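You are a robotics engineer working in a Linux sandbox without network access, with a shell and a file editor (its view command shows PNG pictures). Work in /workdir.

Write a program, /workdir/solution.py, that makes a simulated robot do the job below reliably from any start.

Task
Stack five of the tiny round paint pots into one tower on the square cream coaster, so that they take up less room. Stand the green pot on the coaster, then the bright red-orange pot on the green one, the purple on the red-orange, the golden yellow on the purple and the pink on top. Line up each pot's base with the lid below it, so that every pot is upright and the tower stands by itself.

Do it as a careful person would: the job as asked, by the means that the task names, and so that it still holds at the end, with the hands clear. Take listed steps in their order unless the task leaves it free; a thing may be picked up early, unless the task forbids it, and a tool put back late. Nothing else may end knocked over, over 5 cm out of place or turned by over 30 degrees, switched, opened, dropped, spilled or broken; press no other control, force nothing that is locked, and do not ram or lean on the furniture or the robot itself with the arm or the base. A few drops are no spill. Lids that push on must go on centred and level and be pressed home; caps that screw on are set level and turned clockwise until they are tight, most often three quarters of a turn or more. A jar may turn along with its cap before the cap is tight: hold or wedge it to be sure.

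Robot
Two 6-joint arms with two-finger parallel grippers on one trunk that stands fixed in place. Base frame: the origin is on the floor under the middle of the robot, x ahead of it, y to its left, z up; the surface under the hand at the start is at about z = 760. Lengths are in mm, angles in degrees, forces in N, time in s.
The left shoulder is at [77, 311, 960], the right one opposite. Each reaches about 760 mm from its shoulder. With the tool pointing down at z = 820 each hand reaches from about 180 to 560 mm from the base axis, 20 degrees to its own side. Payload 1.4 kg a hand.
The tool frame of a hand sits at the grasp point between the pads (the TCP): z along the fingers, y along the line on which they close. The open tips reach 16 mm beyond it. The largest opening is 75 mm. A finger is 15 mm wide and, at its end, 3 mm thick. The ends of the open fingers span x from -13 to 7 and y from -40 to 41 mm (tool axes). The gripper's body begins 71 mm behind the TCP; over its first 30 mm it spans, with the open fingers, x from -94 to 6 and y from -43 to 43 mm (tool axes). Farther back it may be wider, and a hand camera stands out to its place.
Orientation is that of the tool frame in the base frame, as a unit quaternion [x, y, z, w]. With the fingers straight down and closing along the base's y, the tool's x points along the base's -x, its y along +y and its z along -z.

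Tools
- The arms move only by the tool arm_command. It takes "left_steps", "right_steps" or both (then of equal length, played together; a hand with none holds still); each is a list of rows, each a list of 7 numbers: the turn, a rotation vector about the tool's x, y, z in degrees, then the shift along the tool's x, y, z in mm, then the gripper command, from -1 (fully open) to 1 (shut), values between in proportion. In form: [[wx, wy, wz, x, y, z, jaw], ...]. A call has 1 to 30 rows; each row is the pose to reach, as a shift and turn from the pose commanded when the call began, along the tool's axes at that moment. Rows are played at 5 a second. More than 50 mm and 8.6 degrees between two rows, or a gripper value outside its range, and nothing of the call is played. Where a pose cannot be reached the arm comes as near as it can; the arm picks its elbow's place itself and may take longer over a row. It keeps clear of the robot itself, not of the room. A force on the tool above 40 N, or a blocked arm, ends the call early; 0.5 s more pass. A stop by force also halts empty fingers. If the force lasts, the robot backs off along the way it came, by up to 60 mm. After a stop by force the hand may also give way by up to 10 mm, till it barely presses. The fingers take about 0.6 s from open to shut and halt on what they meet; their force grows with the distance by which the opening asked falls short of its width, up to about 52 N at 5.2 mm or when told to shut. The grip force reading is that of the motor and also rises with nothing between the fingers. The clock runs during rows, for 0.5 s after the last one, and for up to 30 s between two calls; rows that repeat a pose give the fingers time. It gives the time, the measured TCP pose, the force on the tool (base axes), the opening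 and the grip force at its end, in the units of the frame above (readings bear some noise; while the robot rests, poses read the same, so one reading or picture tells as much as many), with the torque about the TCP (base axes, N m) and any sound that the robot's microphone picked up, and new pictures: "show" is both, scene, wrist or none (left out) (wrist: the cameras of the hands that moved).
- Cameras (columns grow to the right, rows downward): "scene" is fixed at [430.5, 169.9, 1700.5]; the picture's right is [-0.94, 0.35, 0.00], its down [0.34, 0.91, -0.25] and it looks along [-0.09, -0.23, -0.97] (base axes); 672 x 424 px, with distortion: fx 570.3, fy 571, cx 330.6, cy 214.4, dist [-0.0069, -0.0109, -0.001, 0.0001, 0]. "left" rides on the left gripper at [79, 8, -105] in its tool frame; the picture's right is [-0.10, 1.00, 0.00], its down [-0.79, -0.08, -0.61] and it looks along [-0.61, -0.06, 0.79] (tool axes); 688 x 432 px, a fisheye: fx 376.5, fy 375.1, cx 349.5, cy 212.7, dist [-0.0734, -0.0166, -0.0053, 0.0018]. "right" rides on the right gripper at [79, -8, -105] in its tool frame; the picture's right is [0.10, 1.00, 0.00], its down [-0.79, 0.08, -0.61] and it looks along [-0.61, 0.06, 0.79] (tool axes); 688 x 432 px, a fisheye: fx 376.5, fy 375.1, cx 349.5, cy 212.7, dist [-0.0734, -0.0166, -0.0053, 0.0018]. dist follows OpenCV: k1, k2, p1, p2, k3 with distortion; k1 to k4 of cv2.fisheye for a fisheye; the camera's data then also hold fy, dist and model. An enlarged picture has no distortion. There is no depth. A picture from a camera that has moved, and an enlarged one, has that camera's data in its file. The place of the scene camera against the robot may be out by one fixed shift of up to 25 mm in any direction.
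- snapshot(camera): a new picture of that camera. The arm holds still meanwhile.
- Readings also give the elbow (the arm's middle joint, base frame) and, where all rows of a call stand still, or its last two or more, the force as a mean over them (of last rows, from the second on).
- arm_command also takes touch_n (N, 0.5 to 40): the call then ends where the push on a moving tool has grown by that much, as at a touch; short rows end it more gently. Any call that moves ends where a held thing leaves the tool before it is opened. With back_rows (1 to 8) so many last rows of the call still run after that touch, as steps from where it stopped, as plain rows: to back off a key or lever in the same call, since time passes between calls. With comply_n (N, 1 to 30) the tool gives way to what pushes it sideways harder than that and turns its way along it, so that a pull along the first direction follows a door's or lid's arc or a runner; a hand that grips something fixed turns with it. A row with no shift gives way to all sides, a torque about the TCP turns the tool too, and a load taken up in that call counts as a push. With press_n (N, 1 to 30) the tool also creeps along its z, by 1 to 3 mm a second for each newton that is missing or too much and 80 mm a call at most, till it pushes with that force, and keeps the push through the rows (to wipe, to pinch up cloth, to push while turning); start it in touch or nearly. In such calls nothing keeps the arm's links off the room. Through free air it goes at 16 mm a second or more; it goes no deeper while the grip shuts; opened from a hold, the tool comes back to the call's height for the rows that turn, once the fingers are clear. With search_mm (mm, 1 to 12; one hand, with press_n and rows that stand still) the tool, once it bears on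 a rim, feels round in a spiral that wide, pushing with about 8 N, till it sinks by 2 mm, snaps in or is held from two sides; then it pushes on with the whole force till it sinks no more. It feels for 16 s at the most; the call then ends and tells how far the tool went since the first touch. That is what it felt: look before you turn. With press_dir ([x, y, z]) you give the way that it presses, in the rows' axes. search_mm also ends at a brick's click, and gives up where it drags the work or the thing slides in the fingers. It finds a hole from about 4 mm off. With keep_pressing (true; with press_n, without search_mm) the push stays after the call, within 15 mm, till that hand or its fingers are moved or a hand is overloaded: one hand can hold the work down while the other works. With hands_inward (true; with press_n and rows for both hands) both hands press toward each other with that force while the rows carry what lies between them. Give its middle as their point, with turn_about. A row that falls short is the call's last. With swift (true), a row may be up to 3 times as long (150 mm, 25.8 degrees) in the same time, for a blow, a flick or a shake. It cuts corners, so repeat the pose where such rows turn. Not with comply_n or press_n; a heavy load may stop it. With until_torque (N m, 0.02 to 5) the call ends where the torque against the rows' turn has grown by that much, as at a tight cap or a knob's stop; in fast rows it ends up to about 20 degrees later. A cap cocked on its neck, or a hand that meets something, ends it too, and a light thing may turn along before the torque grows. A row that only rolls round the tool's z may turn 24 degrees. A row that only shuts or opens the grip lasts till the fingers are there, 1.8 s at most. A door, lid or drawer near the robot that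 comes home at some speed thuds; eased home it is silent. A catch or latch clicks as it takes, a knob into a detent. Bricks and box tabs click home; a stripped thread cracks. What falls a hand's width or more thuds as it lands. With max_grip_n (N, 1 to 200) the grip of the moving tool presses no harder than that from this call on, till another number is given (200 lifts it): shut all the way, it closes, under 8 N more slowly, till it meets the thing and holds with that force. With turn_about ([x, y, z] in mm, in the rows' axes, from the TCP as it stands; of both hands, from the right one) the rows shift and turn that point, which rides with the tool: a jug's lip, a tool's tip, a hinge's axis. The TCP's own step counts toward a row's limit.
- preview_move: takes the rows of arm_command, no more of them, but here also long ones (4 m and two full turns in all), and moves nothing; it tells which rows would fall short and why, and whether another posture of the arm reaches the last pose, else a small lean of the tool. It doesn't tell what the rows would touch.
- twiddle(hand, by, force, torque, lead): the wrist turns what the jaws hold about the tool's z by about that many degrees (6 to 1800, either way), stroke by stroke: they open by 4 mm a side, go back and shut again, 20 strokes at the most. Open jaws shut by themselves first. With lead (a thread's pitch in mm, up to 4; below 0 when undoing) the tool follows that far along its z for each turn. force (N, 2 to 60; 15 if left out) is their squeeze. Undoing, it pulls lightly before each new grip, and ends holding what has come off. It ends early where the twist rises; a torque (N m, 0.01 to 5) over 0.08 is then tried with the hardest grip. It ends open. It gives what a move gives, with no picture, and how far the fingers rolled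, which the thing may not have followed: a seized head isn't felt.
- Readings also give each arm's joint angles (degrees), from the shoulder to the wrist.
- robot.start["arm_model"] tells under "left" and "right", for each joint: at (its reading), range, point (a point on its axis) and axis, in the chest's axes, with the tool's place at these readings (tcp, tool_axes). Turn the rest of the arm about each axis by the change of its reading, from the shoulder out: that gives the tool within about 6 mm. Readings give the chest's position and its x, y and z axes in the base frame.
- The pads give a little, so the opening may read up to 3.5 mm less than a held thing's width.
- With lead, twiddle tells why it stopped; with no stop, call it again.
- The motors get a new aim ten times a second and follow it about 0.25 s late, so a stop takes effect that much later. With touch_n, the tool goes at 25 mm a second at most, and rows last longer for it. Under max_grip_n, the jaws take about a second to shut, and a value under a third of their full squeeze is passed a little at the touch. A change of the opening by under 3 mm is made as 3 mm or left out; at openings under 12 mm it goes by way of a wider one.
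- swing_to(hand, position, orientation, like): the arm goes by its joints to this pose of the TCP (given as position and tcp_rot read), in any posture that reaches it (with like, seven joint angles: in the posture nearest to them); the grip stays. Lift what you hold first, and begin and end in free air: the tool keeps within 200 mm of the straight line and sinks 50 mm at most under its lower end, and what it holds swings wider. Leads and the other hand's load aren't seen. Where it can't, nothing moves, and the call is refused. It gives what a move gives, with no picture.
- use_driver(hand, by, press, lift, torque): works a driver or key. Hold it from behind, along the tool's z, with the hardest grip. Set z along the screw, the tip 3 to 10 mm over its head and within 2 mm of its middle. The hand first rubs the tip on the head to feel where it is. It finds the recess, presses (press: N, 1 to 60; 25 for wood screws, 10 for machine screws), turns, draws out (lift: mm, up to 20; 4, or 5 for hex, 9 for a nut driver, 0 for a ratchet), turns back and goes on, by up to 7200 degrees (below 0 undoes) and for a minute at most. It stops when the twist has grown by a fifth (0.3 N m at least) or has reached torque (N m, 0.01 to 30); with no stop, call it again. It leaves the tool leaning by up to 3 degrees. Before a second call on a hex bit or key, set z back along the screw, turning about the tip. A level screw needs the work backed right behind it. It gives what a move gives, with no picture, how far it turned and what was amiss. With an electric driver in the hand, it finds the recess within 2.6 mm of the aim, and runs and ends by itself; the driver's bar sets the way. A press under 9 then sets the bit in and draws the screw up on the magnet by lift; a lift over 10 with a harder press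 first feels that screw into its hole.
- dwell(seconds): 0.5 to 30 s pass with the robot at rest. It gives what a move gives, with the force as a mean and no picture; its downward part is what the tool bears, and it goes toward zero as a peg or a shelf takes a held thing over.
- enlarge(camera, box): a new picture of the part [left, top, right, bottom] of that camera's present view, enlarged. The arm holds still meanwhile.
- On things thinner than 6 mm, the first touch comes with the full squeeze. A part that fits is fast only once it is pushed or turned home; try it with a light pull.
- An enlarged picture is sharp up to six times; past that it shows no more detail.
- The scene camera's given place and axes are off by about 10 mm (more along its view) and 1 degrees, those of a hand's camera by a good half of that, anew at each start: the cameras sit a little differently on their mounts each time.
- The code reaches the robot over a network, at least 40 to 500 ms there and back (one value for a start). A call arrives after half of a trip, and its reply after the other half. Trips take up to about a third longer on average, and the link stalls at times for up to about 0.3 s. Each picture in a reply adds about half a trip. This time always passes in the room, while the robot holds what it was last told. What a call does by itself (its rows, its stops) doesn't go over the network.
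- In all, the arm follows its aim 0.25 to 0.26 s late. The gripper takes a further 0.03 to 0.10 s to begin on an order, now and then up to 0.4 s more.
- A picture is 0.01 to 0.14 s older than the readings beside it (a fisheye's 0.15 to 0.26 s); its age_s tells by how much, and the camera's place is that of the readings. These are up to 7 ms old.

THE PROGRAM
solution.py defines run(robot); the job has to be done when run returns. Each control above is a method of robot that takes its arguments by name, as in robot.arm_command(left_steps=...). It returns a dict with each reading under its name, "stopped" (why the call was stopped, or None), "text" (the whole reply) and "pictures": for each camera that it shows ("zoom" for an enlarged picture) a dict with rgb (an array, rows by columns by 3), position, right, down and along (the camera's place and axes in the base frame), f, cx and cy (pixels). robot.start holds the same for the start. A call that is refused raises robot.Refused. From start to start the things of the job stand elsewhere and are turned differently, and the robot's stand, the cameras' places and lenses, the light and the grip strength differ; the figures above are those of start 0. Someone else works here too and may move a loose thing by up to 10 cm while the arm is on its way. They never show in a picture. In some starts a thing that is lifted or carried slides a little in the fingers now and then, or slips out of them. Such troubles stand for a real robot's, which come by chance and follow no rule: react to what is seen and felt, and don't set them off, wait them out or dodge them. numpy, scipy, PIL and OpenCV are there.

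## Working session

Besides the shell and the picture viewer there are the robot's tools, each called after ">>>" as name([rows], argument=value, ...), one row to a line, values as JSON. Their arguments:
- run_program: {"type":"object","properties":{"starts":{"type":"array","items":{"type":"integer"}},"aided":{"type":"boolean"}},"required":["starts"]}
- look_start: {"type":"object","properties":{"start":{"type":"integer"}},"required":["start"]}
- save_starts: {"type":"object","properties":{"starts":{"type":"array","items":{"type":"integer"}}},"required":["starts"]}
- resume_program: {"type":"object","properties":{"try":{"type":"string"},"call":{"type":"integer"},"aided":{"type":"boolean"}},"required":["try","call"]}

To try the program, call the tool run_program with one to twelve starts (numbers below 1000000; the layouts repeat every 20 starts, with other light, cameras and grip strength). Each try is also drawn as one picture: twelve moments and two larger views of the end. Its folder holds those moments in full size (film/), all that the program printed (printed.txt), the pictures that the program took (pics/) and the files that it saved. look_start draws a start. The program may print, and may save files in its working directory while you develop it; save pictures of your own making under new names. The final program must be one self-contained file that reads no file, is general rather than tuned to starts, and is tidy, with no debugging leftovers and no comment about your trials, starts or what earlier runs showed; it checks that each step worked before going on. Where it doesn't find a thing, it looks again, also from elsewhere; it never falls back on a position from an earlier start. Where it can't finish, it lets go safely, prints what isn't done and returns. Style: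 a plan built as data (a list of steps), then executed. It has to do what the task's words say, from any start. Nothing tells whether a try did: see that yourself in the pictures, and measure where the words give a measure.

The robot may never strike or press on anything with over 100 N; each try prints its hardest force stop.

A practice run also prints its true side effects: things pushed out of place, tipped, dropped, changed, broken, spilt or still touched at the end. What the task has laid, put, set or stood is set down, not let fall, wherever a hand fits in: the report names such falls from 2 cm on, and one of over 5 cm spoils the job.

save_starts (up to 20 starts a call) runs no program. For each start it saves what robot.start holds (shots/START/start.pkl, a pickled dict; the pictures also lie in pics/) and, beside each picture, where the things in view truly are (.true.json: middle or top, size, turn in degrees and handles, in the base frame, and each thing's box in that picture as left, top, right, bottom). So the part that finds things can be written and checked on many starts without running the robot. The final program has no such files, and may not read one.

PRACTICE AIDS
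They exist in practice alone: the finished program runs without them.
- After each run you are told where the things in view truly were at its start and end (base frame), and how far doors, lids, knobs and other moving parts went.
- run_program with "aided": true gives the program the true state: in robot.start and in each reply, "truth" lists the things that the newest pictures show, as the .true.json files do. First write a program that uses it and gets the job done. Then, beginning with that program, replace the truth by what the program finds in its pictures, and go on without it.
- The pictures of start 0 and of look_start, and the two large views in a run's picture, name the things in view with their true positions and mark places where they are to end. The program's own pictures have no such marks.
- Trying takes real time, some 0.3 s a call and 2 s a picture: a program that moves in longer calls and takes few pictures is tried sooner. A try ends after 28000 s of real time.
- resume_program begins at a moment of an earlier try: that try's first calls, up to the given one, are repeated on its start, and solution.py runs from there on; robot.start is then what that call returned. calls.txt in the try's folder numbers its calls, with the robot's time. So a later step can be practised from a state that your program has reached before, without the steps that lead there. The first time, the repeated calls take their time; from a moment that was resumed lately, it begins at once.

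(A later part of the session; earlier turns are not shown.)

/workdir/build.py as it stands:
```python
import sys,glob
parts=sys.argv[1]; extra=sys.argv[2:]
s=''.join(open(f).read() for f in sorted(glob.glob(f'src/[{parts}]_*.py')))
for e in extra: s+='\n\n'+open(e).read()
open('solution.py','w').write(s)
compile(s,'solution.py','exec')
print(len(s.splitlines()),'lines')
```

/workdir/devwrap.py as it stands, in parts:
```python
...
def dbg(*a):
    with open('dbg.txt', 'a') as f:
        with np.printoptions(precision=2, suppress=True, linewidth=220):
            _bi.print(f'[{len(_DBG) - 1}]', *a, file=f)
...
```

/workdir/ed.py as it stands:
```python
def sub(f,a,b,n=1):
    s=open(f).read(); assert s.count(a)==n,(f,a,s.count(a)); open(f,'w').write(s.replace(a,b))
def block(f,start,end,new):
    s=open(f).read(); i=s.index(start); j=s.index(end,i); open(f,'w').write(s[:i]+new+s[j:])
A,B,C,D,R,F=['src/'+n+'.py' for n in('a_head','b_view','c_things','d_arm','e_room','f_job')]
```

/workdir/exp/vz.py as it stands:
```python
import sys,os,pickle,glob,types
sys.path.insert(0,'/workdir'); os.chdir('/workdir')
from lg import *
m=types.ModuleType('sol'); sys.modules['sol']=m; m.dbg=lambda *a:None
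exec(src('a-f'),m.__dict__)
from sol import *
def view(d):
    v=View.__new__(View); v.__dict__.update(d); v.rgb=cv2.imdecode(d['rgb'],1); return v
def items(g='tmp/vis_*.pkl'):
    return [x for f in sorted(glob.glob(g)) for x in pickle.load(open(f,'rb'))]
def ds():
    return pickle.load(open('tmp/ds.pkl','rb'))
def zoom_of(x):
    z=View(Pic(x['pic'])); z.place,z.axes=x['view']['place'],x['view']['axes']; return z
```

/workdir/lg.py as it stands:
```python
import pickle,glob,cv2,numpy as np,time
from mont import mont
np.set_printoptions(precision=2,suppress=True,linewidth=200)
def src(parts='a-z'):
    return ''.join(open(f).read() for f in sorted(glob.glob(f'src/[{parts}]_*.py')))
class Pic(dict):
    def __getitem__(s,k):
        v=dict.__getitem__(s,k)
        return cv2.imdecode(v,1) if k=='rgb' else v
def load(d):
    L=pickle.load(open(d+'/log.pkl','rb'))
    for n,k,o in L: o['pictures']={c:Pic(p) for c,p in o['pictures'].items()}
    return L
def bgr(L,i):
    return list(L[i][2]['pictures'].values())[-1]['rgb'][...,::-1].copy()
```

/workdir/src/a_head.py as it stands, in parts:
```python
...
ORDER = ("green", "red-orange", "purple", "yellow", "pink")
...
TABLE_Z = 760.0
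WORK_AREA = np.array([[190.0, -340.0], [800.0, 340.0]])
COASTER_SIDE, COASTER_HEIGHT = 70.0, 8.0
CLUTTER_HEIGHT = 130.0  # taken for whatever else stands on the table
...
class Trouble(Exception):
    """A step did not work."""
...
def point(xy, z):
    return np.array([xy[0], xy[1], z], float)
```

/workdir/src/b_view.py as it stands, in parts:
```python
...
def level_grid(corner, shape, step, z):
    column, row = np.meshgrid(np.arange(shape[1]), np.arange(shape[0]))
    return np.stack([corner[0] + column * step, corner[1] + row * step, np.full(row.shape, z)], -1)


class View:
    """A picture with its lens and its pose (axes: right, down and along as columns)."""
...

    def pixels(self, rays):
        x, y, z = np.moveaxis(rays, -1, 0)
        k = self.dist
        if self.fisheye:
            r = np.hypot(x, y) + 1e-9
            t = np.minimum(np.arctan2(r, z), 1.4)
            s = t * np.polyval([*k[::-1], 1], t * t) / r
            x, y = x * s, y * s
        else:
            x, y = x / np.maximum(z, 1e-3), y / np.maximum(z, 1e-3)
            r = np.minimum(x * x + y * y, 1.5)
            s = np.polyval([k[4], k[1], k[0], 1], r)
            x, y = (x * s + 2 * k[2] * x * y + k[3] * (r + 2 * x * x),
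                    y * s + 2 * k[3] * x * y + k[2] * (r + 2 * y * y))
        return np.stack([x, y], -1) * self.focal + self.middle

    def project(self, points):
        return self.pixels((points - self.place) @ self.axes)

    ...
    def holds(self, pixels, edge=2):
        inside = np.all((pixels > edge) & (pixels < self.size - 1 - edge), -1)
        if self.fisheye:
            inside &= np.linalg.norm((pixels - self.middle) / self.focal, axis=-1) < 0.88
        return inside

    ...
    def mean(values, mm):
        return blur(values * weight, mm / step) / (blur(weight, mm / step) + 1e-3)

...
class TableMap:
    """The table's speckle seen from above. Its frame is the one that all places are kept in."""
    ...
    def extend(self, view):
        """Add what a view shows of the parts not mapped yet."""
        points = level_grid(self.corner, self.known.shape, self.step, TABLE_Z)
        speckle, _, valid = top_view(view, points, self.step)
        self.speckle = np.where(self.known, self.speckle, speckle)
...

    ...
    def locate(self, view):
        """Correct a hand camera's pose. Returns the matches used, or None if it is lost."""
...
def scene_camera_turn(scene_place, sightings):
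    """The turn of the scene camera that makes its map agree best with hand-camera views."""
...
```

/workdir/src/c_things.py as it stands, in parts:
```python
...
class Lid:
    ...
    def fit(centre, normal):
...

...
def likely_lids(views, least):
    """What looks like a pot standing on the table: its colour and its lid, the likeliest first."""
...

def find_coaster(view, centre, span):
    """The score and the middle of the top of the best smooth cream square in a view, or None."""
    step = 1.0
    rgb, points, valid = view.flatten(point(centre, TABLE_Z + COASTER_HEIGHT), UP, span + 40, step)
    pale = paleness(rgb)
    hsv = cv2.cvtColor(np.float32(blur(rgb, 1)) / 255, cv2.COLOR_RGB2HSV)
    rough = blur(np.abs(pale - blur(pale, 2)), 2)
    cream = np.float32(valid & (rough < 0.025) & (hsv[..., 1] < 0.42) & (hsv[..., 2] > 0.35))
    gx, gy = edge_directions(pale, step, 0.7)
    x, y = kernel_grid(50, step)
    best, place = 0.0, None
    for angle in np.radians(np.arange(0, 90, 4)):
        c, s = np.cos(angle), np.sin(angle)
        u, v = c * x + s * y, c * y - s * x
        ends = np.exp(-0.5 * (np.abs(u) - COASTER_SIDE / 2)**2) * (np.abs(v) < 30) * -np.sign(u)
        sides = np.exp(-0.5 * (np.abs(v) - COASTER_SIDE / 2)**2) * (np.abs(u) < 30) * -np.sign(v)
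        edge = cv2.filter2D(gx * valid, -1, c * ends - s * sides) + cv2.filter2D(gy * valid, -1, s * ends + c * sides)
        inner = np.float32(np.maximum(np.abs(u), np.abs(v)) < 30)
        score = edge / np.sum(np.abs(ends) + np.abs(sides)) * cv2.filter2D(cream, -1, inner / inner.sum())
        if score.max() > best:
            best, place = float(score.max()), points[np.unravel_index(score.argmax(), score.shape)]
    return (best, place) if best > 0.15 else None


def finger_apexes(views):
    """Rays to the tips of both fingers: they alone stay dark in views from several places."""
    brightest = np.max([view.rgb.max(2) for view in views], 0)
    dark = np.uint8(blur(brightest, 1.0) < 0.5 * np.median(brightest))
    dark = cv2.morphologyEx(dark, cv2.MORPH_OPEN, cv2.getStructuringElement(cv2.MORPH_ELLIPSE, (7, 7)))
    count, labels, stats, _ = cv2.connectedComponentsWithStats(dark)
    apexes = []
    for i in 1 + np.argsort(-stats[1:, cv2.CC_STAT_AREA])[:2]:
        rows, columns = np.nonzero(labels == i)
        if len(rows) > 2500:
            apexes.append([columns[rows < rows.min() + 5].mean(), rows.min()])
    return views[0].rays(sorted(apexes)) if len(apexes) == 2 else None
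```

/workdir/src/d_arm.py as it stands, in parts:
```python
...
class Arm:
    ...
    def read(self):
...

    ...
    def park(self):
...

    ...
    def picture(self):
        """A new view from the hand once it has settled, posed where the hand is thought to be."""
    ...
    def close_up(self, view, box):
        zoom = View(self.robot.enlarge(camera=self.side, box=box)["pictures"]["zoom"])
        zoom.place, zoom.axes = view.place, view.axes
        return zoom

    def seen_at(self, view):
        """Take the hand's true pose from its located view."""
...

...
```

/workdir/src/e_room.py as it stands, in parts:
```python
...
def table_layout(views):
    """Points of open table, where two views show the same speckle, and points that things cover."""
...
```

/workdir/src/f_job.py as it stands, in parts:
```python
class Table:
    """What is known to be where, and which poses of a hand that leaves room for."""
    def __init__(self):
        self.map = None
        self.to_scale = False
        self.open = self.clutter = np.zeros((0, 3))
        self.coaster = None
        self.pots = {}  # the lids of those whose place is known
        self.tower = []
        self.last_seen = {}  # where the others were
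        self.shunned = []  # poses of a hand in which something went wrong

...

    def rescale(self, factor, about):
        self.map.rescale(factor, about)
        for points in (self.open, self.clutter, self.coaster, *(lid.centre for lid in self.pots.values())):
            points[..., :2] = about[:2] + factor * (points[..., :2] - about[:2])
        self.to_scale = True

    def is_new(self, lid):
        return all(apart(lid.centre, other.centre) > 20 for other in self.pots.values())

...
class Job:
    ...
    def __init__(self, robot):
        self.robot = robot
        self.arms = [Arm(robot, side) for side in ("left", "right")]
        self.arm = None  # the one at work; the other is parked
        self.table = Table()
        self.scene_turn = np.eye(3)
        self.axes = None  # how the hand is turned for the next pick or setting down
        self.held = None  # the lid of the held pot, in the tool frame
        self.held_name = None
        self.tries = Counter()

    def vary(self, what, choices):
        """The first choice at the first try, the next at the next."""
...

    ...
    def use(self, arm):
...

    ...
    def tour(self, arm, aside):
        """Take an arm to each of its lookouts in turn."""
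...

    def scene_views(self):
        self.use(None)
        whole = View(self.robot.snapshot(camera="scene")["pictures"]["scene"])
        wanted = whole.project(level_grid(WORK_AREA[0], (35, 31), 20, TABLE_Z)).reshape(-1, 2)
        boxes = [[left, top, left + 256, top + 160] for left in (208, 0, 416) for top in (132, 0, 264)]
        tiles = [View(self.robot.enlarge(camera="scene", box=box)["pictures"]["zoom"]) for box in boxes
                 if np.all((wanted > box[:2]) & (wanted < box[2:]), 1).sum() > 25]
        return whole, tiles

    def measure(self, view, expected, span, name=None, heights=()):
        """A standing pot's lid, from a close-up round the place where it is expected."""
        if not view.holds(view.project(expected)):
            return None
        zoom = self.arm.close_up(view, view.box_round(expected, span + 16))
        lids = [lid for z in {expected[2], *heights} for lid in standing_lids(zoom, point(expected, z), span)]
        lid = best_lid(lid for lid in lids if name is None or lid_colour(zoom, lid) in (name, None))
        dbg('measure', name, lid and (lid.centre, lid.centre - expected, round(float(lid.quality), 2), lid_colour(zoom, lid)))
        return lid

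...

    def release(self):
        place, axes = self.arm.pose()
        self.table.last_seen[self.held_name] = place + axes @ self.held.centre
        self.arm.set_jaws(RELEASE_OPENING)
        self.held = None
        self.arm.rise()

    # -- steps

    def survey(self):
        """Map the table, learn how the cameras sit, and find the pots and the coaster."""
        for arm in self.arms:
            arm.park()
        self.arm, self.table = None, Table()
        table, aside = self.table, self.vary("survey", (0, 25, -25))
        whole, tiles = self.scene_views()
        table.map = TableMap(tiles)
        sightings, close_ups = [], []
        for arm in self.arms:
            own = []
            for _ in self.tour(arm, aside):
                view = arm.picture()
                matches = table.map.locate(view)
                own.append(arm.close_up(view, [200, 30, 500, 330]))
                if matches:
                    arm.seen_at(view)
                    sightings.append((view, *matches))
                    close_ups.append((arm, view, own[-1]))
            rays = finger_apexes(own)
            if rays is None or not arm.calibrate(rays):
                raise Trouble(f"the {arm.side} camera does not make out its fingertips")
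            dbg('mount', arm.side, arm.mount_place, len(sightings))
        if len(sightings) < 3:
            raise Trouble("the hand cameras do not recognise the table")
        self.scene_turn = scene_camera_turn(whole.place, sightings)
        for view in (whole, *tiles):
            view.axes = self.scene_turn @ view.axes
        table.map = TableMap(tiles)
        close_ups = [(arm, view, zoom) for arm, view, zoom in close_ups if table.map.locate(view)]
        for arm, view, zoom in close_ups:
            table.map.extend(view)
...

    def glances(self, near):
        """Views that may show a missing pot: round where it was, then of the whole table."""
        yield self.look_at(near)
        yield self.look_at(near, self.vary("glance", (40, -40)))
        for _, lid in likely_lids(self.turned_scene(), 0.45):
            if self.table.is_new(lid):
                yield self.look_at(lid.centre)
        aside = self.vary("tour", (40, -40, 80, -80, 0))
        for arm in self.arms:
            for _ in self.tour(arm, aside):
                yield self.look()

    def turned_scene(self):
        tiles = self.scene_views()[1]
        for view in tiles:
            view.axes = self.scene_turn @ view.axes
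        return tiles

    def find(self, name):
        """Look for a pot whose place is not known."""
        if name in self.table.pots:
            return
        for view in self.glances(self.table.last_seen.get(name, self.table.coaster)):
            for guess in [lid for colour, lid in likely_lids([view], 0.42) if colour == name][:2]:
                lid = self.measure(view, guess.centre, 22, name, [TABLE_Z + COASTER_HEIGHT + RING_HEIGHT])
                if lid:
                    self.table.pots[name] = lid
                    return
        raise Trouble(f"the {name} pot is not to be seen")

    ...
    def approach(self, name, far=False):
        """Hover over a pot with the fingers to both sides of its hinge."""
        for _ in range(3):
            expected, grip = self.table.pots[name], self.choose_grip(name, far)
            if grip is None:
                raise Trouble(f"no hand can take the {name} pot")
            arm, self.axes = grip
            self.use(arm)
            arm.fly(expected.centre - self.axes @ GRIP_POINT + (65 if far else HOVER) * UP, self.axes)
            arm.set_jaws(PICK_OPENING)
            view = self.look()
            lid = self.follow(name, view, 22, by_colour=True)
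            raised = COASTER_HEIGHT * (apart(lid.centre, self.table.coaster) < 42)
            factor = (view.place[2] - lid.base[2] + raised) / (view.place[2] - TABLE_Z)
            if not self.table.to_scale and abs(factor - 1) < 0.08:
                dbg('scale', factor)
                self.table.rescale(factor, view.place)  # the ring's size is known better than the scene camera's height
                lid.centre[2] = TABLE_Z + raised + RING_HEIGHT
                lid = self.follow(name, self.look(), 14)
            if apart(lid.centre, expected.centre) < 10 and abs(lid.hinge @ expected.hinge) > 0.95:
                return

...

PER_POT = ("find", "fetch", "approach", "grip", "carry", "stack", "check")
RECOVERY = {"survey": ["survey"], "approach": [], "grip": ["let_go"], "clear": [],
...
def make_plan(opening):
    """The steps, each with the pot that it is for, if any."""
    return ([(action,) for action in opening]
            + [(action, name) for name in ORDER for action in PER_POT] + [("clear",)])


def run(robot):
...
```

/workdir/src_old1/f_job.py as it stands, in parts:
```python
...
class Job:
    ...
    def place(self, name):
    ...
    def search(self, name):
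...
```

View /workdir/tmp/a.png

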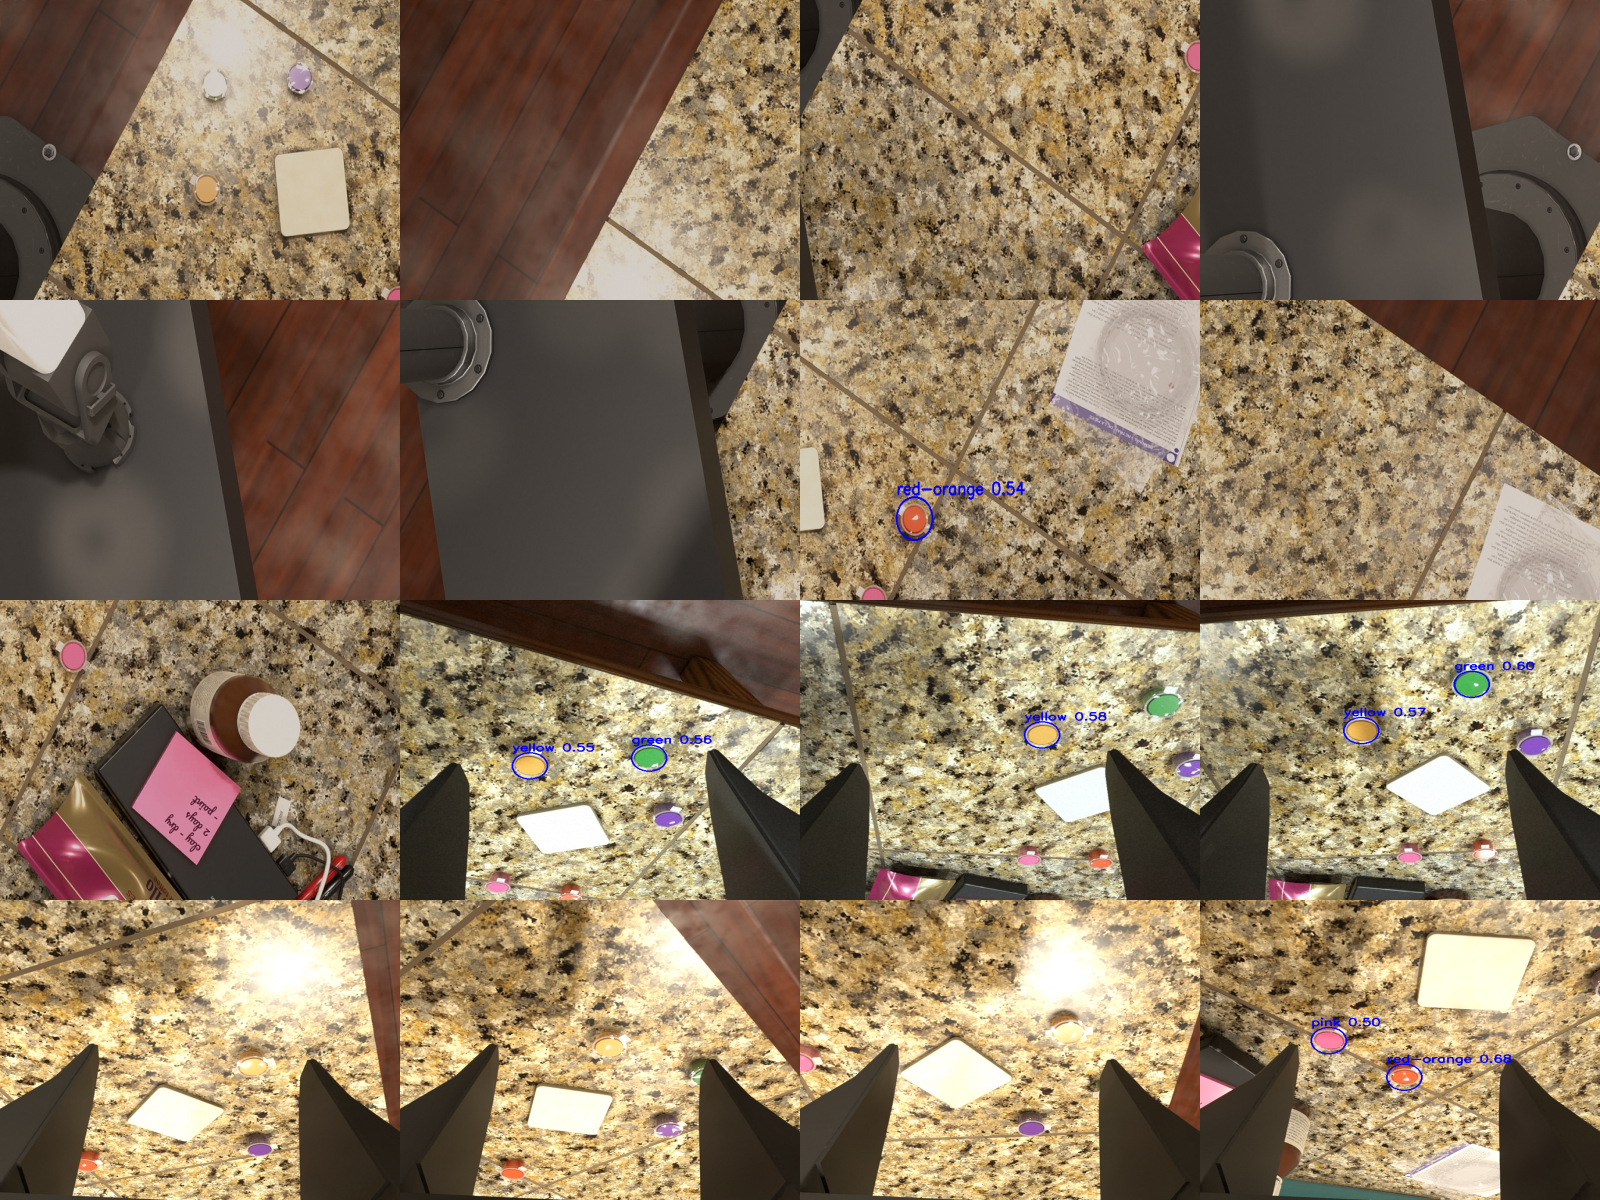

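```bash
cd /workdir && cat > exp/c8.py <<'E'
from vz import *
import re,copy
E=[]
for f in sorted(glob.glob('tmp/ll_*.pkl'))[int(sys.argv[1])::2]:
    d=f[7:-4]; T=open(f'runs/{d}/dbg.txt').read()
    true=float(re.search(r'scale ([\d.]+)',T)[1]); c=np.array(re.search(r'pots .*\[(.*?)\]\n',T)[1].split(),float)
    V=[view(x['view']) for x in pickle.load(open(f,'rb'))]
    V=[v for v in V if v.holds(v.project(c),60)]
    about=point(c,TABLE_Z); F=np.arange(0.93,1.071,0.01); S=[]
    t=time.time()
    for v in V:
        p=v.place.copy(); s=[]
        for k in F:
            v.place=about+k*(p-about); r=find_coaster(v,c,5); s.append(r[0] if r else 0)
        S.append(s)
    S=np.array(S); w=lambda s:(lambda q:(F@q)/q.sum())(np.maximum(s-0.8*s.max(),0))
    sc=np.array([v.place[2]>1300 for v in V])
    print(d,len(V),f'true {true:.3f} all {w(S.sum(0)):.3f} max {F[S.max(0).argmax()]:.2f} hand {w(S[~sc].sum(0)):.3f}',f'scene {w(S[sc].sum(0)):.3f}' if sc.any() else '',round(time.time()-t,1),flush=True)
E
cd exp; python3 c8.py 0 > ../tmp/o0 & python3 c8.py 1 > ../tmp/o1; wait; sort ../tmp/o0 ../tmp/o1
```

```text
018_start17 3 true 1.003 all 1.016 max 1.01 hand 1.016  3.6
018_start18 8 true 1.008 all 1.021 max 1.02 hand 1.019 scene 1.027 9.4
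018_start19 7 true 1.022 all 1.033 max 1.03 hand 1.033 scene 1.032 8.3
018_start23 6 true 1.023 all 1.037 max 1.03 hand 1.034 scene 1.041 7.1
018_start24 7 true 1.036 all 1.050 max 1.05 hand 1.049 scene 1.054 8.2
018_start29 3 true 1.005 all 1.019 max 1.02 hand 1.018 scene 1.021 3.5
019_start40 7 true 1.009 all 1.022 max 1.02 hand 1.021 scene 1.028 8.4
019_start41 5 true 1.027 all 1.042 max 1.04 hand 1.041 scene 1.044 6.0
019_start42 8 true 0.995 all 1.006 max 1.00 hand 1.004 scene 1.014 9.2
019_start43 5 true 1.014 all 1.021 max 1.03 hand 1.021  5.8
019_start44 7 true 0.991 all 1.007 max 1.00 hand 1.006 scene 1.012 8.4
019_start45 4 true 1.013 all 1.030 max 1.03 hand 1.029 scene 1.031 4.6
019_start46 8 true 1.027 all 1.039 max 1.03 hand 1.037 scene 1.044 9.6
019_start47 7 true 1.024 all 1.039 max 1.04 hand 1.038 scene 1.044 8.4
019_start48 7 true 0.998 all 1.015 max 1.01 hand 1.015 scene 1.017 8.4
019_start49 2 true 1.008 all 1.025 max 1.02 hand 1.026 scene 1.025 2.4
020_start50 7 true 1.002 all 1.014 max 1.01 hand 1.013 scene 1.018 8.4
020_start51 7 true 0.979 all 0.989 max 0.98 hand 0.989 scene 0.993 8.3
020_start52 7 true 1.004 all 1.019 max 1.02 hand 1.019 scene 1.019 8.5
020_start53 3 true 1.003 all 1.021 max 1.02 hand 1.020 scene 1.023 3.6
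020_start54 6 true 1.015 all 1.027 max 1.03 hand 1.027 scene 1.031 7.2
020_start55 8 true 1.010 all 1.020 max 1.01 hand 1.019 scene 1.023 9.6
020_start56 8 true 1.021 all 1.033 max 1.03 hand 1.031 scene 1.039 9.7
020_start57 4 true 1.008 all 1.024 max 1.02 hand 1.023 scene 1.027 4.8
020_start58 7 true 1.013 all 1.025 max 1.02 hand 1.023 scene 1.030 8.4
020_start59 6 true 1.013 all 1.025 max 1.03 hand 1.025  7.1
023_start60 6 true 0.992 all 1.006 max 1.01 hand 1.006  7.6
023_start62 8 true 0.983 all 0.991 max 0.99 hand 0.989 scene 1.000 9.6
023_start65 3 true 1.008 all 1.026 max 1.03 hand 1.026  4.1
023_start68 6 true 0.991 all 1.006 max 1.00 hand 1.006  7.2
024_start103 6 true 1.004 all 1.018 max 1.02 hand 1.017 scene 1.023 8.1
024_start104 7 true 0.995 all 1.009 max 1.01 hand 1.008 scene 1.015 8.4
024_start106 8 true 1.001 all 1.015 max 1.00 hand 1.012 scene 1.023 10.6
024_start107 7 true 1.004 all 1.018 max 1.02 hand 1.017 scene 1.019 8.8
024_start108 7 true 1.007 all 1.023 max 1.02 hand 1.023 scene 1.023 8.9
024_start111 7 true 0.986 all 1.003 max 1.00 hand 1.001 scene 1.007 9.8
024_start116 8 true 1.048 all 1.057 max 1.06 hand 1.056 scene 1.062 9.8
024_start123 5 true 1.009 all 1.020 max 1.02 hand 1.020  6.6
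024_start124 7 true 1.002 all 1.016 max 1.01 hand 1.015 scene 1.019 8.7
024_start131 6 true 0.993 all 1.006 max 1.00 hand 1.006  8.0
```

```bash
cd /workdir && python3 - <<'E'
from ed import *
sub(A,"COASTER_SIDE, COASTER_HEIGHT = 70.0, 8.0","COASTER_SIDE, COASTER_HEIGHT = 69.2, 8.0")
sub(B,"""    def pixels(self, rays):
""","""    def posed_like(self, other):
        \"\"\"Give a close-up the pose of the view that it is a part of.\"\"\"
        self.place, self.axes = other.place, other.axes
        return self

    def pixels(self, rays):
""")
sub(D,"""        zoom = View(self.robot.enlarge(camera=self.side, box=box)["pictures"]["zoom"])
        zoom.place, zoom.axes = view.place, view.axes
        return zoom
""","""        return View(self.robot.enlarge(camera=self.side, box=box)["pictures"]["zoom"]).posed_like(view)
""")
sub(C,"def find_coaster(view, centre, span):","def find_coaster(view, centre, span, side=COASTER_SIDE):")
sub(C,"np.abs(u) - COASTER_SIDE / 2","np.abs(u) - side / 2")
sub(C,"np.abs(v) - COASTER_SIDE / 2","np.abs(v) - side / 2")
sub(C,"""def finger_apexes(views):""","""def size_up_coaster(views):
    \"\"\"The coaster's place, and the factor by which the map must grow for it to have its true size.\"\"\"
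    fits = []
    for view in views:
        rough = find_coaster(view, WORK_AREA.mean(0), 300)
        for factor in np.arange(0.93, 1.075, 0.01) if rough else ():
            found = find_coaster(view, rough[1], 5, COASTER_SIDE / factor)
            if found:
                fits.append((*found, factor))
    dbg('coasters', sorted([(round(s, 2), round(float(f), 2), int(p[0]), int(p[1])) for s, p, f in fits])[::-1][:4])
    if not fits:
        raise Trouble("the coaster is not to be seen")
    return max(fits, key=lambda fit: fit[0])[1:]


def finger_apexes(views):""")
block(F,"    def rescale(self, factor, about):","    def is_new","""    def rescale(self, factor, about, views=()):
        \"\"\"Stretch the map, and with it what stands on it and the cameras over it.\"\"\"
        about = point(about, TABLE_Z)
        self.map.rescale(factor, about)
        for view in (self.scene, *views):
            view.place = about + factor * (view.place - about)
        for points in (self.open, self.clutter, self.coaster, *(lid.centre for lid in self.pots.values())):
            points[..., :2] = about[:2] + factor * (points[..., :2] - about[:2])

""")
sub(F,"""        self.map = None
""","""        self.map = None
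        self.scene = None  # the scene camera's view, posed in the map's frame
""")
sub(F,"        self.scene_turn = np.eye(3)\n","")
block(F,"    def scene_views(self):","    def measure(self","""    def scene_tiles(self):
        \"\"\"Close-ups from the scene camera that cover the work area, with both arms out of the way.\"\"\"
        self.use(None)
        scene = self.table.scene
        wanted = scene.project(level_grid(WORK_AREA[0], (35, 31), 20, TABLE_Z)).reshape(-1, 2)
        boxes = [[left, top, left + 256, top + 160] for left in (208, 0, 416) for top in (132, 0, 264)]
        return [View(self.robot.enlarge(camera="scene", box=box)["pictures"]["zoom"]).posed_like(scene)
                for box in boxes if np.all((wanted > box[:2]) & (wanted < box[2:]), 1).sum() > 25]

""")
block(F,"    # -- steps\n","    def glances(self","""    # -- getting to know the table

    def calibrate(self, arm, aside):
        \"\"\"Learn how an arm's camera sits. Returns its views that fit the map, with matches and close-ups.\"\"\"
        shots, zooms = [], []
        for _ in self.tour(arm, aside):
            view = arm.picture()
            matches = self.table.map.locate(view)
            zooms.append(arm.close_up(view, [200, 30, 500, 330]))
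            if matches:
                arm.seen_at(view)
                shots.append((view, matches, zooms[-1]))
        rays = finger_apexes(zooms)
        if rays is None or not arm.calibrate(rays):
            raise Trouble(f"the {arm.side} camera does not make out its fingertips")
        dbg('mount', arm.side, arm.mount_place, len(shots))
        if not shots:
            raise Trouble(f"the {arm.side} camera does not recognise the table")
        return shots

    def take_stock(self, views, zooms):
        \"\"\"Note the open table, the clutter and the pots.\"\"\"
        table = self.table
        table.open, clutter = table_layout(views)
        table.clutter = clutter[np.linalg.norm(clutter - table.coaster, axis=1) > 70]
        for name, lid in likely_lids(zooms, 0.55):
            if table.is_new(lid):
                table.pots.setdefault(name, lid)
        dbg('pots', {n: (l.centre[:2], round(l.quality, 2)) for n, l in table.pots.items()}, table.coaster)

""")
block(F,"    def turned_scene(self):","    def find(self","""    # -- steps

    def survey(self):
        \"\"\"Map the table, learn how the cameras sit, and find the coaster and the pots.\"\"\"
        for arm in self.arms:
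            arm.park()
        self.arm, self.table = None, Table()
        table, aside = self.table, self.vary("survey", (0, 25, -25))
        scene = table.scene = View(self.robot.snapshot(camera="scene")["pictures"]["scene"])
        tiles = self.scene_tiles()
        table.map = TableMap(tiles)
        shots = [(arm, *shot) for arm in self.arms for shot in self.calibrate(arm, aside)]
        scene.axes = scene_camera_turn(scene.place, [(view, *matches) for _, view, matches, _ in shots]) @ scene.axes
        table.map = TableMap([tile.posed_like(scene) for tile in tiles])
        shots = [(arm, view, zoom) for arm, view, _, zoom in shots if table.map.locate(view)]
        views = [view for _, view, _ in shots]
        for view in views:
            table.map.extend(view)
        table.coaster, factor = size_up_coaster([scene, *views])
        table.rescale(factor, table.coaster, views)
        for arm, view, zoom in shots:
            arm.seen_at(view)
            zoom.posed_like(view)
        self.take_stock([scene, *views], [tile.posed_like(scene) for tile in tiles] + [zoom for *_, zoom in shots])

""")
sub(F,"self.turned_scene()","self.scene_tiles()",2)
sub(F,"""                self.table.rescale(factor, view.place)  # the ring's size is known better than the scene camera's height
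""","""                self.table.rescale(factor, view.place)  # a ring seen from close by is the finest yardstick
                self.table.to_scale = True
""")
sub(F,'PER_POT = ("find", "fetch",','PER_POT = ("fetch",')
sub(F,"""    return ([(action,) for action in opening]
            + [(action, name) for name in ORDER for action in PER_POT] + [("clear",)])""","""    return ([(action,) for action in opening]
            + [("find", name) for name in ORDER]
            + [(action, name) for name in ORDER for action in PER_POT]
            + [("clear",)])""")
E
python3 build.py a-f devwrap.py; sed -n '/def glances/,/def fetch/p' src/f_job.py
```

```text
1410 lines
    def glances(self, near):
        """Views that may show a missing pot: round where it was, then of the whole table."""
        yield self.look_at(near)
        yield self.look_at(near, self.vary("glance", (40, -40)))
        for _, lid in likely_lids(self.scene_tiles(), 0.45):
            if self.table.is_new(lid):
                yield self.look_at(lid.centre)
        aside = self.vary("tour", (40, -40, 80, -80, 0))
        for arm in self.arms:
            for _ in self.tour(arm, aside):
                yield self.look()

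    # -- steps

    def survey(self):
        """Map the table, learn how the cameras sit, and find the coaster and the pots."""
        for arm in self.arms:
            arm.park()
        self.arm, self.table = None, Table()
        table, aside = self.table, self.vary("survey", (0, 25, -25))
        scene = table.scene = View(self.robot.snapshot(camera="scene")["pictures"]["scene"])
        tiles = self.scene_tiles()
        table.map = TableMap(tiles)
        shots = [(arm, *shot) for arm in self.arms for shot in self.calibrate(arm, aside)]
        scene.axes = scene_camera_turn(scene.place, [(view, *matches) for _, view, matches, _ in shots]) @ scene.axes
        table.map = TableMap([tile.posed_like(scene) for tile in tiles])
        shots = [(arm, view, zoom) for arm, view, _, zoom in shots if table.map.locate(view)]
        views = [view for _, view, _ in shots]
        for view in views:
            table.map.extend(view)
        table.coaster, factor = size_up_coaster([scene, *views])
        table.rescale(factor, table.coaster, views)
        for arm, view, zoom in shots:
            arm.seen_at(view)
            zoom.posed_like(view)
        self.take_stock([scene, *views], [tile.posed_like(scene) for tile in tiles] + [zoom for *_, zoom in shots])

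    def find(self, name):
        """Look for a pot whose place is not known."""
        if name in self.table.pots:
            return
        for view in self.glances(self.table.last_seen.get(name, self.table.coaster)):
            for guess in [lid for colour, lid in likely_lids([view], 0.42) if colour == name][:2]:
                lid = self.measure(view, guess.centre, 22, name, [TABLE_Z + COASTER_HEIGHT + RING_HEIGHT])
                if lid:
                    self.table.pots[name] = lid
                    return
        raise Trouble(f"the {name} pot is not to be seen")

    def fetch(self, name):
```

```bash
cd /workdir && ls && wc -l src/* && cat src/a_head.py src/b_view.py
```

```text
an1.py
an2.py
an3.py
an4.py
an5.py
an6.py
an7.py
an8.py
build.py
calls.py
d.sh
devwrap.py
e1.py
e2.py
ed.py
exp
explore_base.py
fin.py
inject.py
kin.py
lg.py
lid.py
mkresume.py
mont.py
pics
runs
shots
solution.py
src
src_old1
src_old2
src_old3
src_old4
start0
t1.py
t2.py
t3.py
t4.py
t5.py
tmp
tr.py
v.py
vo.py
   95 src/a_head.py
  218 src/b_view.py
  221 src/c_things.py
  216 src/d_arm.py
   51 src/e_room.py
  559 src/f_job.py
 1360 total
"""Stack five paint pots into one tower on the square coaster.

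The joints are soft and their readings are some millimetres out, so the hands are
steered by sight. The scene camera maps the grain of the table; a hand camera finds
its own true pose on that map; and the pale ring round each lid gives the pose of a
pot, standing or held. Lengths are in mm.
"""
from collections import Counter
from dataclasses import dataclass
from itertools import combinations

import cv2
import numpy as np
from scipy.optimize import least_squares
from scipy.spatial.transform import Rotation

ORDER = ("green", "red-orange", "purple", "yellow", "pink")
HUES = {"green": (85, 165), "red-orange": (-2, 26), "purple": (235, 295), "yellow": (26, 70), "pink": (295, 358)}

TABLE_Z = 760.0
WORK_AREA = np.array([[190.0, -340.0], [800.0, 340.0]])
COASTER_SIDE, COASTER_HEIGHT = 69.2, 8.0
CLUTTER_HEIGHT = 130.0  # taken for whatever else stands on the table
POT_HEIGHT = 20.0
RING_HEIGHT, RING_RADIUS, RING_TUBE = 19.7, 12.68, 0.82  # the pale ring round a lid
DISC_RISE, DISC_RADIUS = 0.28, 10.54  # the disc of paint within that ring

FULL_OPENING, PICK_OPENING, RELEASE_OPENING = 75.0, 46.0, 56.0
GRIP_FORCE = 18.0
CRUISE_Z, HOVER = 925.0, 40.0
FINGER_APEX = np.array([7.0, 1.2, 16.0])  # tool frame; y counts from the inner face
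GRIP_POINT = np.array([-2.0, 0.0, 6.0])  # where the lid's middle sits in the tool frame
TIP_POINT = np.array([-5.0, 0.0, 11.0])  # and where it sits when the arm is at full stretch
UP = np.array([0.0, 0.0, 1.0])
BLOCKED = 1e4  # the cost of a pose that is out of reach or has no room


class Trouble(Exception):
    """A step did not work."""


# ---------------------------------------------------------------- geometry

def unit(v):
    return v / np.linalg.norm(v, axis=-1, keepdims=True)


def turn(vector):
    return Rotation.from_rotvec(vector).as_matrix()


def turn_vector(matrix):
    return Rotation.from_matrix(matrix).as_rotvec()


def lean(normal):
    """Degrees between a direction and the vertical."""
    return float(np.degrees(np.arccos(np.clip(normal[2], -1, 1))))


def turn_onto(a, b):
    """The least rotation that takes the direction a to b."""
    axis = np.cross(a, b)
    size = np.linalg.norm(axis)
    return turn(axis / (size + 1e-12) * np.arctan2(size, a @ b))


def plane_axes(normal):
    return turn_onto(UP, normal).T[:2]


def tool_axes(heading, tilt):
    """A hand with a level closing line, its fingers leaning by tilt toward heading."""
    angles = np.stack(np.broadcast_arrays(heading, 180.0 - np.asarray(tilt)), -1)
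    return Rotation.from_euler("ZY", angles, degrees=True).as_matrix()


def heading_of(direction):
    return np.degrees(np.arctan2(direction[..., 1], direction[..., 0]))


def between(first, last, count):
    """Poses evenly spaced from one pose (left out) to another."""
    share = np.arange(1, count + 1)[:, None] / count
    return first[0] + share * (last[0] - first[0]), turn(share * turn_vector(last[1] @ first[1].T)) @ first[1]


def apart(a, b):
    """Level distance between two points."""
    return float(np.hypot(a[0] - b[0], a[1] - b[1]))


def point(xy, z):
    return np.array([xy[0], xy[1], z], float)


# ---------------------------------------------------------------- pictures

def sample(image, pixels, how=cv2.INTER_LINEAR):
    return cv2.remap(image, np.float32(pixels), None, how, borderMode=cv2.BORDER_REPLICATE)


def blur(image, sigma):
    return cv2.GaussianBlur(image, (0, 0), sigma)


def grey(rgb):
    return cv2.cvtColor(rgb, cv2.COLOR_RGB2GRAY)


def level_grid(corner, shape, step, z):
    column, row = np.meshgrid(np.arange(shape[1]), np.arange(shape[0]))
    return np.stack([corner[0] + column * step, corner[1] + row * step, np.full(row.shape, z)], -1)


class View:
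    """A picture with its lens and its pose (axes: right, down and along as columns)."""

    def __init__(self, picture):
        self.rgb = np.ascontiguousarray(picture["rgb"], np.uint8)
        self.size = np.array(self.rgb.shape[1::-1])
        self.focal = np.array([picture["f"], picture.get("fy", picture["f"])], float)
        self.middle = np.array([picture["cx"], picture["cy"]], float)
        self.fisheye = picture.get("model") == "fisheye"
        self.dist = np.array(picture.get("dist", np.zeros(5)), float)
        told = np.array([picture["right"], picture["down"], picture["along"]]).T
        self.axes = Rotation.from_matrix(told).as_matrix()
        self.place = np.array(picture["position"], float)
        self.reading = None  # of the hand that took it

    def posed_like(self, other):
        """Give a close-up the pose of the view that it is a part of."""
        self.place, self.axes = other.place, other.axes
        return self

    def pixels(self, rays):
        x, y, z = np.moveaxis(rays, -1, 0)
        k = self.dist
        if self.fisheye:
            r = np.hypot(x, y) + 1e-9
            t = np.minimum(np.arctan2(r, z), 1.4)
            s = t * np.polyval([*k[::-1], 1], t * t) / r
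            x, y = x * s, y * s
        else:
            x, y = x / np.maximum(z, 1e-3), y / np.maximum(z, 1e-3)
            r = np.minimum(x * x + y * y, 1.5)
            s = np.polyval([k[4], k[1], k[0], 1], r)
            x, y = (x * s + 2 * k[2] * x * y + k[3] * (r + 2 * x * x),
                    y * s + 2 * k[3] * x * y + k[2] * (r + 2 * y * y))
        return np.stack([x, y], -1) * self.focal + self.middle

    def project(self, points):
        return self.pixels((points - self.place) @ self.axes)

    def rays(self, pixels):
        """Unit rays in the camera's own axes."""
        flat = ((np.asarray(pixels, float) - self.middle) / self.focal).reshape(-1, 1, 2)
        undistort = cv2.fisheye.undistortPoints if self.fisheye else cv2.undistortPoints
        flat = undistort(flat, np.eye(3), self.dist).reshape(-1, 2)
        return unit(np.c_[flat, np.ones(len(flat))])

    def holds(self, pixels, edge=2):
        inside = np.all((pixels > edge) & (pixels < self.size - 1 - edge), -1)
        if self.fisheye:
            inside &= np.linalg.norm((pixels - self.middle) / self.focal, axis=-1) < 0.88
        return inside

    def flatten(self, centre, normal, span, step):
        """A square of a plane as seen face on: its picture, its points and which are in view."""
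        a, b = plane_axes(normal)
        t = np.arange(-span, span + step / 2, step)
        points = centre + t[None, :, None] * a + t[:, None, None] * b
        pixels = self.project(points)
        fineness = step * self.focal[0] / np.linalg.norm(centre - self.place)
        rgb = blur(self.rgb, 0.4 * fineness) if fineness > 1.5 else self.rgb
        return sample(rgb, pixels), points, self.holds(pixels)

    def box_round(self, centre, radius):
        """The square of this picture that shows a ball, kept within the picture."""
        half = np.clip(self.focal[0] * radius / np.linalg.norm(centre - self.place), 55, 200)
        u, v = np.clip(self.project(centre), half, self.size - half)
        return [int(u - half), int(v - half), int(u + half), int(v + half)]


def grain(image, valid, step):
    """The speckle of a top view, with light and shade taken out."""
    weight = np.float32(valid)

    def mean(values, mm):
        return blur(values * weight, mm / step) / (blur(weight, mm / step) + 1e-3)

    light = np.log(np.float32(image) + 12)
    speckle = mean(light, 0.6) - mean(light, 4.0)
    return speckle / np.sqrt(np.abs(mean(speckle**2, 6.0)) + 4e-4) * weight


def top_view(view, points, step, coarsest=2.3):
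    """The speckle that a view shows at a grid of table points, their pixels and which are sharp enough."""
    pixels = view.project(points)
    coarseness = np.sum((points - view.place)**2, -1) / (view.place[2] - TABLE_Z) / view.focal[0]
    valid = view.holds(pixels) & (coarseness < coarsest)
    image = grey(view.rgb)
    if view.fisheye:
        fingers = np.uint8(cv2.dilate(image, np.ones((5, 5))) < 0.42 * np.percentile(image, 75))
        fingers = cv2.dilate(cv2.erode(fingers, np.ones((9, 9))), np.ones((21, 21)))
        valid &= sample(fingers, pixels) == 0
        image = blur(image, 0.8 * step)
    return grain(sample(image, pixels, cv2.INTER_CUBIC), valid, step), pixels, valid


class TableMap:
    """The table's speckle seen from above. Its frame is the one that all places are kept in."""

    def __init__(self, views):
        self.step = 0.5
        self.corner = WORK_AREA[0] - 70
        shape = tuple(((WORK_AREA[1] + 70 - self.corner) / self.step).astype(int)[::-1])
        self.speckle = np.zeros(shape, np.float32)
        self.known = np.zeros(shape, bool)
        for view in views:
            self.extend(view)

    def extend(self, view):
        """Add what a view shows of the parts not mapped yet."""
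        points = level_grid(self.corner, self.known.shape, self.step, TABLE_Z)
        speckle, _, valid = top_view(view, points, self.step)
        self.speckle = np.where(self.known, self.speckle, speckle)
        self.known |= valid

    def rescale(self, factor, about):
        self.corner = about[:2] + factor * (self.corner - about[:2])
        self.step *= factor

    def _matches(self, view, skip, patch, search):
        """Pixels of a view and the table points whose surroundings look the same."""
        step = self.step * skip
        reach = np.clip(3 * (view.place[2] - TABLE_Z), 220, 340)
        first = np.maximum(0, (view.place[:2] - reach - self.corner) / self.step).astype(int)
        last = np.maximum(0, (view.place[:2] + reach - self.corner) / self.step).astype(int)
        part = self.speckle[first[1]:last[1], first[0]:last[0]]
        half, slack = int(patch / step), int(np.ceil(search / step))
        rim = half + slack
        pixels, places = [], []
        if min(part.shape) > (2 * rim + 4) * skip:
            part = np.ascontiguousarray(blur(part, 0.4 * skip)[::skip, ::skip])
            points = level_grid(self.corner + first * self.step, part.shape, step, TABLE_Z)
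            seen, source, valid = top_view(view, points, step)
            whole = cv2.erode(np.uint8(valid), np.ones((2 * half - 1,) * 2, np.uint8))
            stride = max(3, int(np.sqrt(whole.sum() / 450)))
            for i, j in np.argwhere(whole[rim:-rim - 1:stride, rim:-rim - 1:stride]) * stride + rim:
                fit = cv2.matchTemplate(part[i - rim:i + rim + 1, j - rim:j + rim + 1],
                                        seen[i - half:i + half + 1, j - half:j + half + 1],
                                        cv2.TM_CCOEFF_NORMED)
                _, best, _, (x, y) = cv2.minMaxLoc(fit)
                if best > 0.4 and 0 < x < 2 * slack and 0 < y < 2 * slack:
                    before, after = fit[[y, y - 1], [x - 1, x]], fit[[y, y + 1], [x + 1, x]]
                    peak = np.array([x, y]) + (after - before) / (2 * (2 * best - before - after) + 1e-9)
                    pixels.append(source[i, j])
                    places.append(points[i, j] + point((peak - slack) * step, 0))
        return np.reshape(pixels, (-1, 2)), np.reshape(places, (-1, 3))

    def _align(self, view, skip, patch, search, tolerance):
        """Move a view's pose onto the map; returns the matches that agree with it."""
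        pixels, places = self._matches(view, skip, patch, search)
        if len(pixels) < 15:
            return pixels[:0], places[:0]
        rays = view.rays(pixels)
        _, agree = cv2.findHomography(places[:, :2] - places[:, :2].mean(0), rays[:, :2] / rays[:, 2:],
                                      cv2.RANSAC, tolerance, maxIters=4000)
        if agree is None or agree.sum() < 12:
            return pixels[:0], places[:0]
        agree = agree.ravel() > 0

        def miss(x):
            told = rays @ (turn(x[:3] / 100) @ view.axes).T
            return (unit(places - view.place - x[3:]) - told) * view.focal[0]

        x = least_squares(lambda x: miss(x)[agree].ravel(), np.zeros(6), loss="soft_l1", f_scale=0.3).x
        if np.linalg.norm(x[:3]) > 25 or np.linalg.norm(x[3:]) > 70:
            return pixels[:0], places[:0]
        good = np.linalg.norm(miss(x), axis=1) < 1.2
        view.axes, view.place = turn(x[:3] / 100) @ view.axes, view.place + x[3:]
        return pixels[good], places[good]

    def locate(self, view):
        """Correct a hand camera's pose. Returns the matches used, or None if it is lost."""
        axes, place = view.axes, view.place
        for search, nudge in ((14, (0, 0)), (45, (0, 0)), (45, (5, 0)), (45, (-5, 0)), (45, (0, 5)), (45, (0, -5))):
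            view.axes, view.place = turn(np.radians([*nudge, 0])) @ axes, place
            self._align(view, 2, 12, search, 0.02)
            if len(self._align(view, 2, 10, 6, 0.008)[0]) < 40:
                continue
            pixels, places = self._align(view, 1, 8, 1.5, 0.004)
            if len(pixels) >= 60:
                return pixels, places
        view.axes, view.place = axes, place
        return None


def scene_camera_turn(scene_place, sightings):
    """The turn of the scene camera that makes its map agree best with hand-camera views."""
    def miss(x):
        misses = []
        for (view, pixels, places), move in zip(sightings, x[2:].reshape(-1, 6)):
            rays = (places - scene_place) @ turn([x[0] / 100, x[1] / 100, 0]).T
            true = scene_place + rays * (TABLE_Z - scene_place[2]) / rays[:, 2:]
            seen = (true - view.place - move[3:]) @ turn(move[:3] / 100) @ view.axes
            misses.append((view.pixels(seen) - pixels).ravel())
        return np.concatenate(misses)

    x = least_squares(miss, np.zeros(2 + 6 * len(sightings)), loss="soft_l1", f_scale=0.2).x
    return turn([x[0] / 100, x[1] / 100, 0])
```

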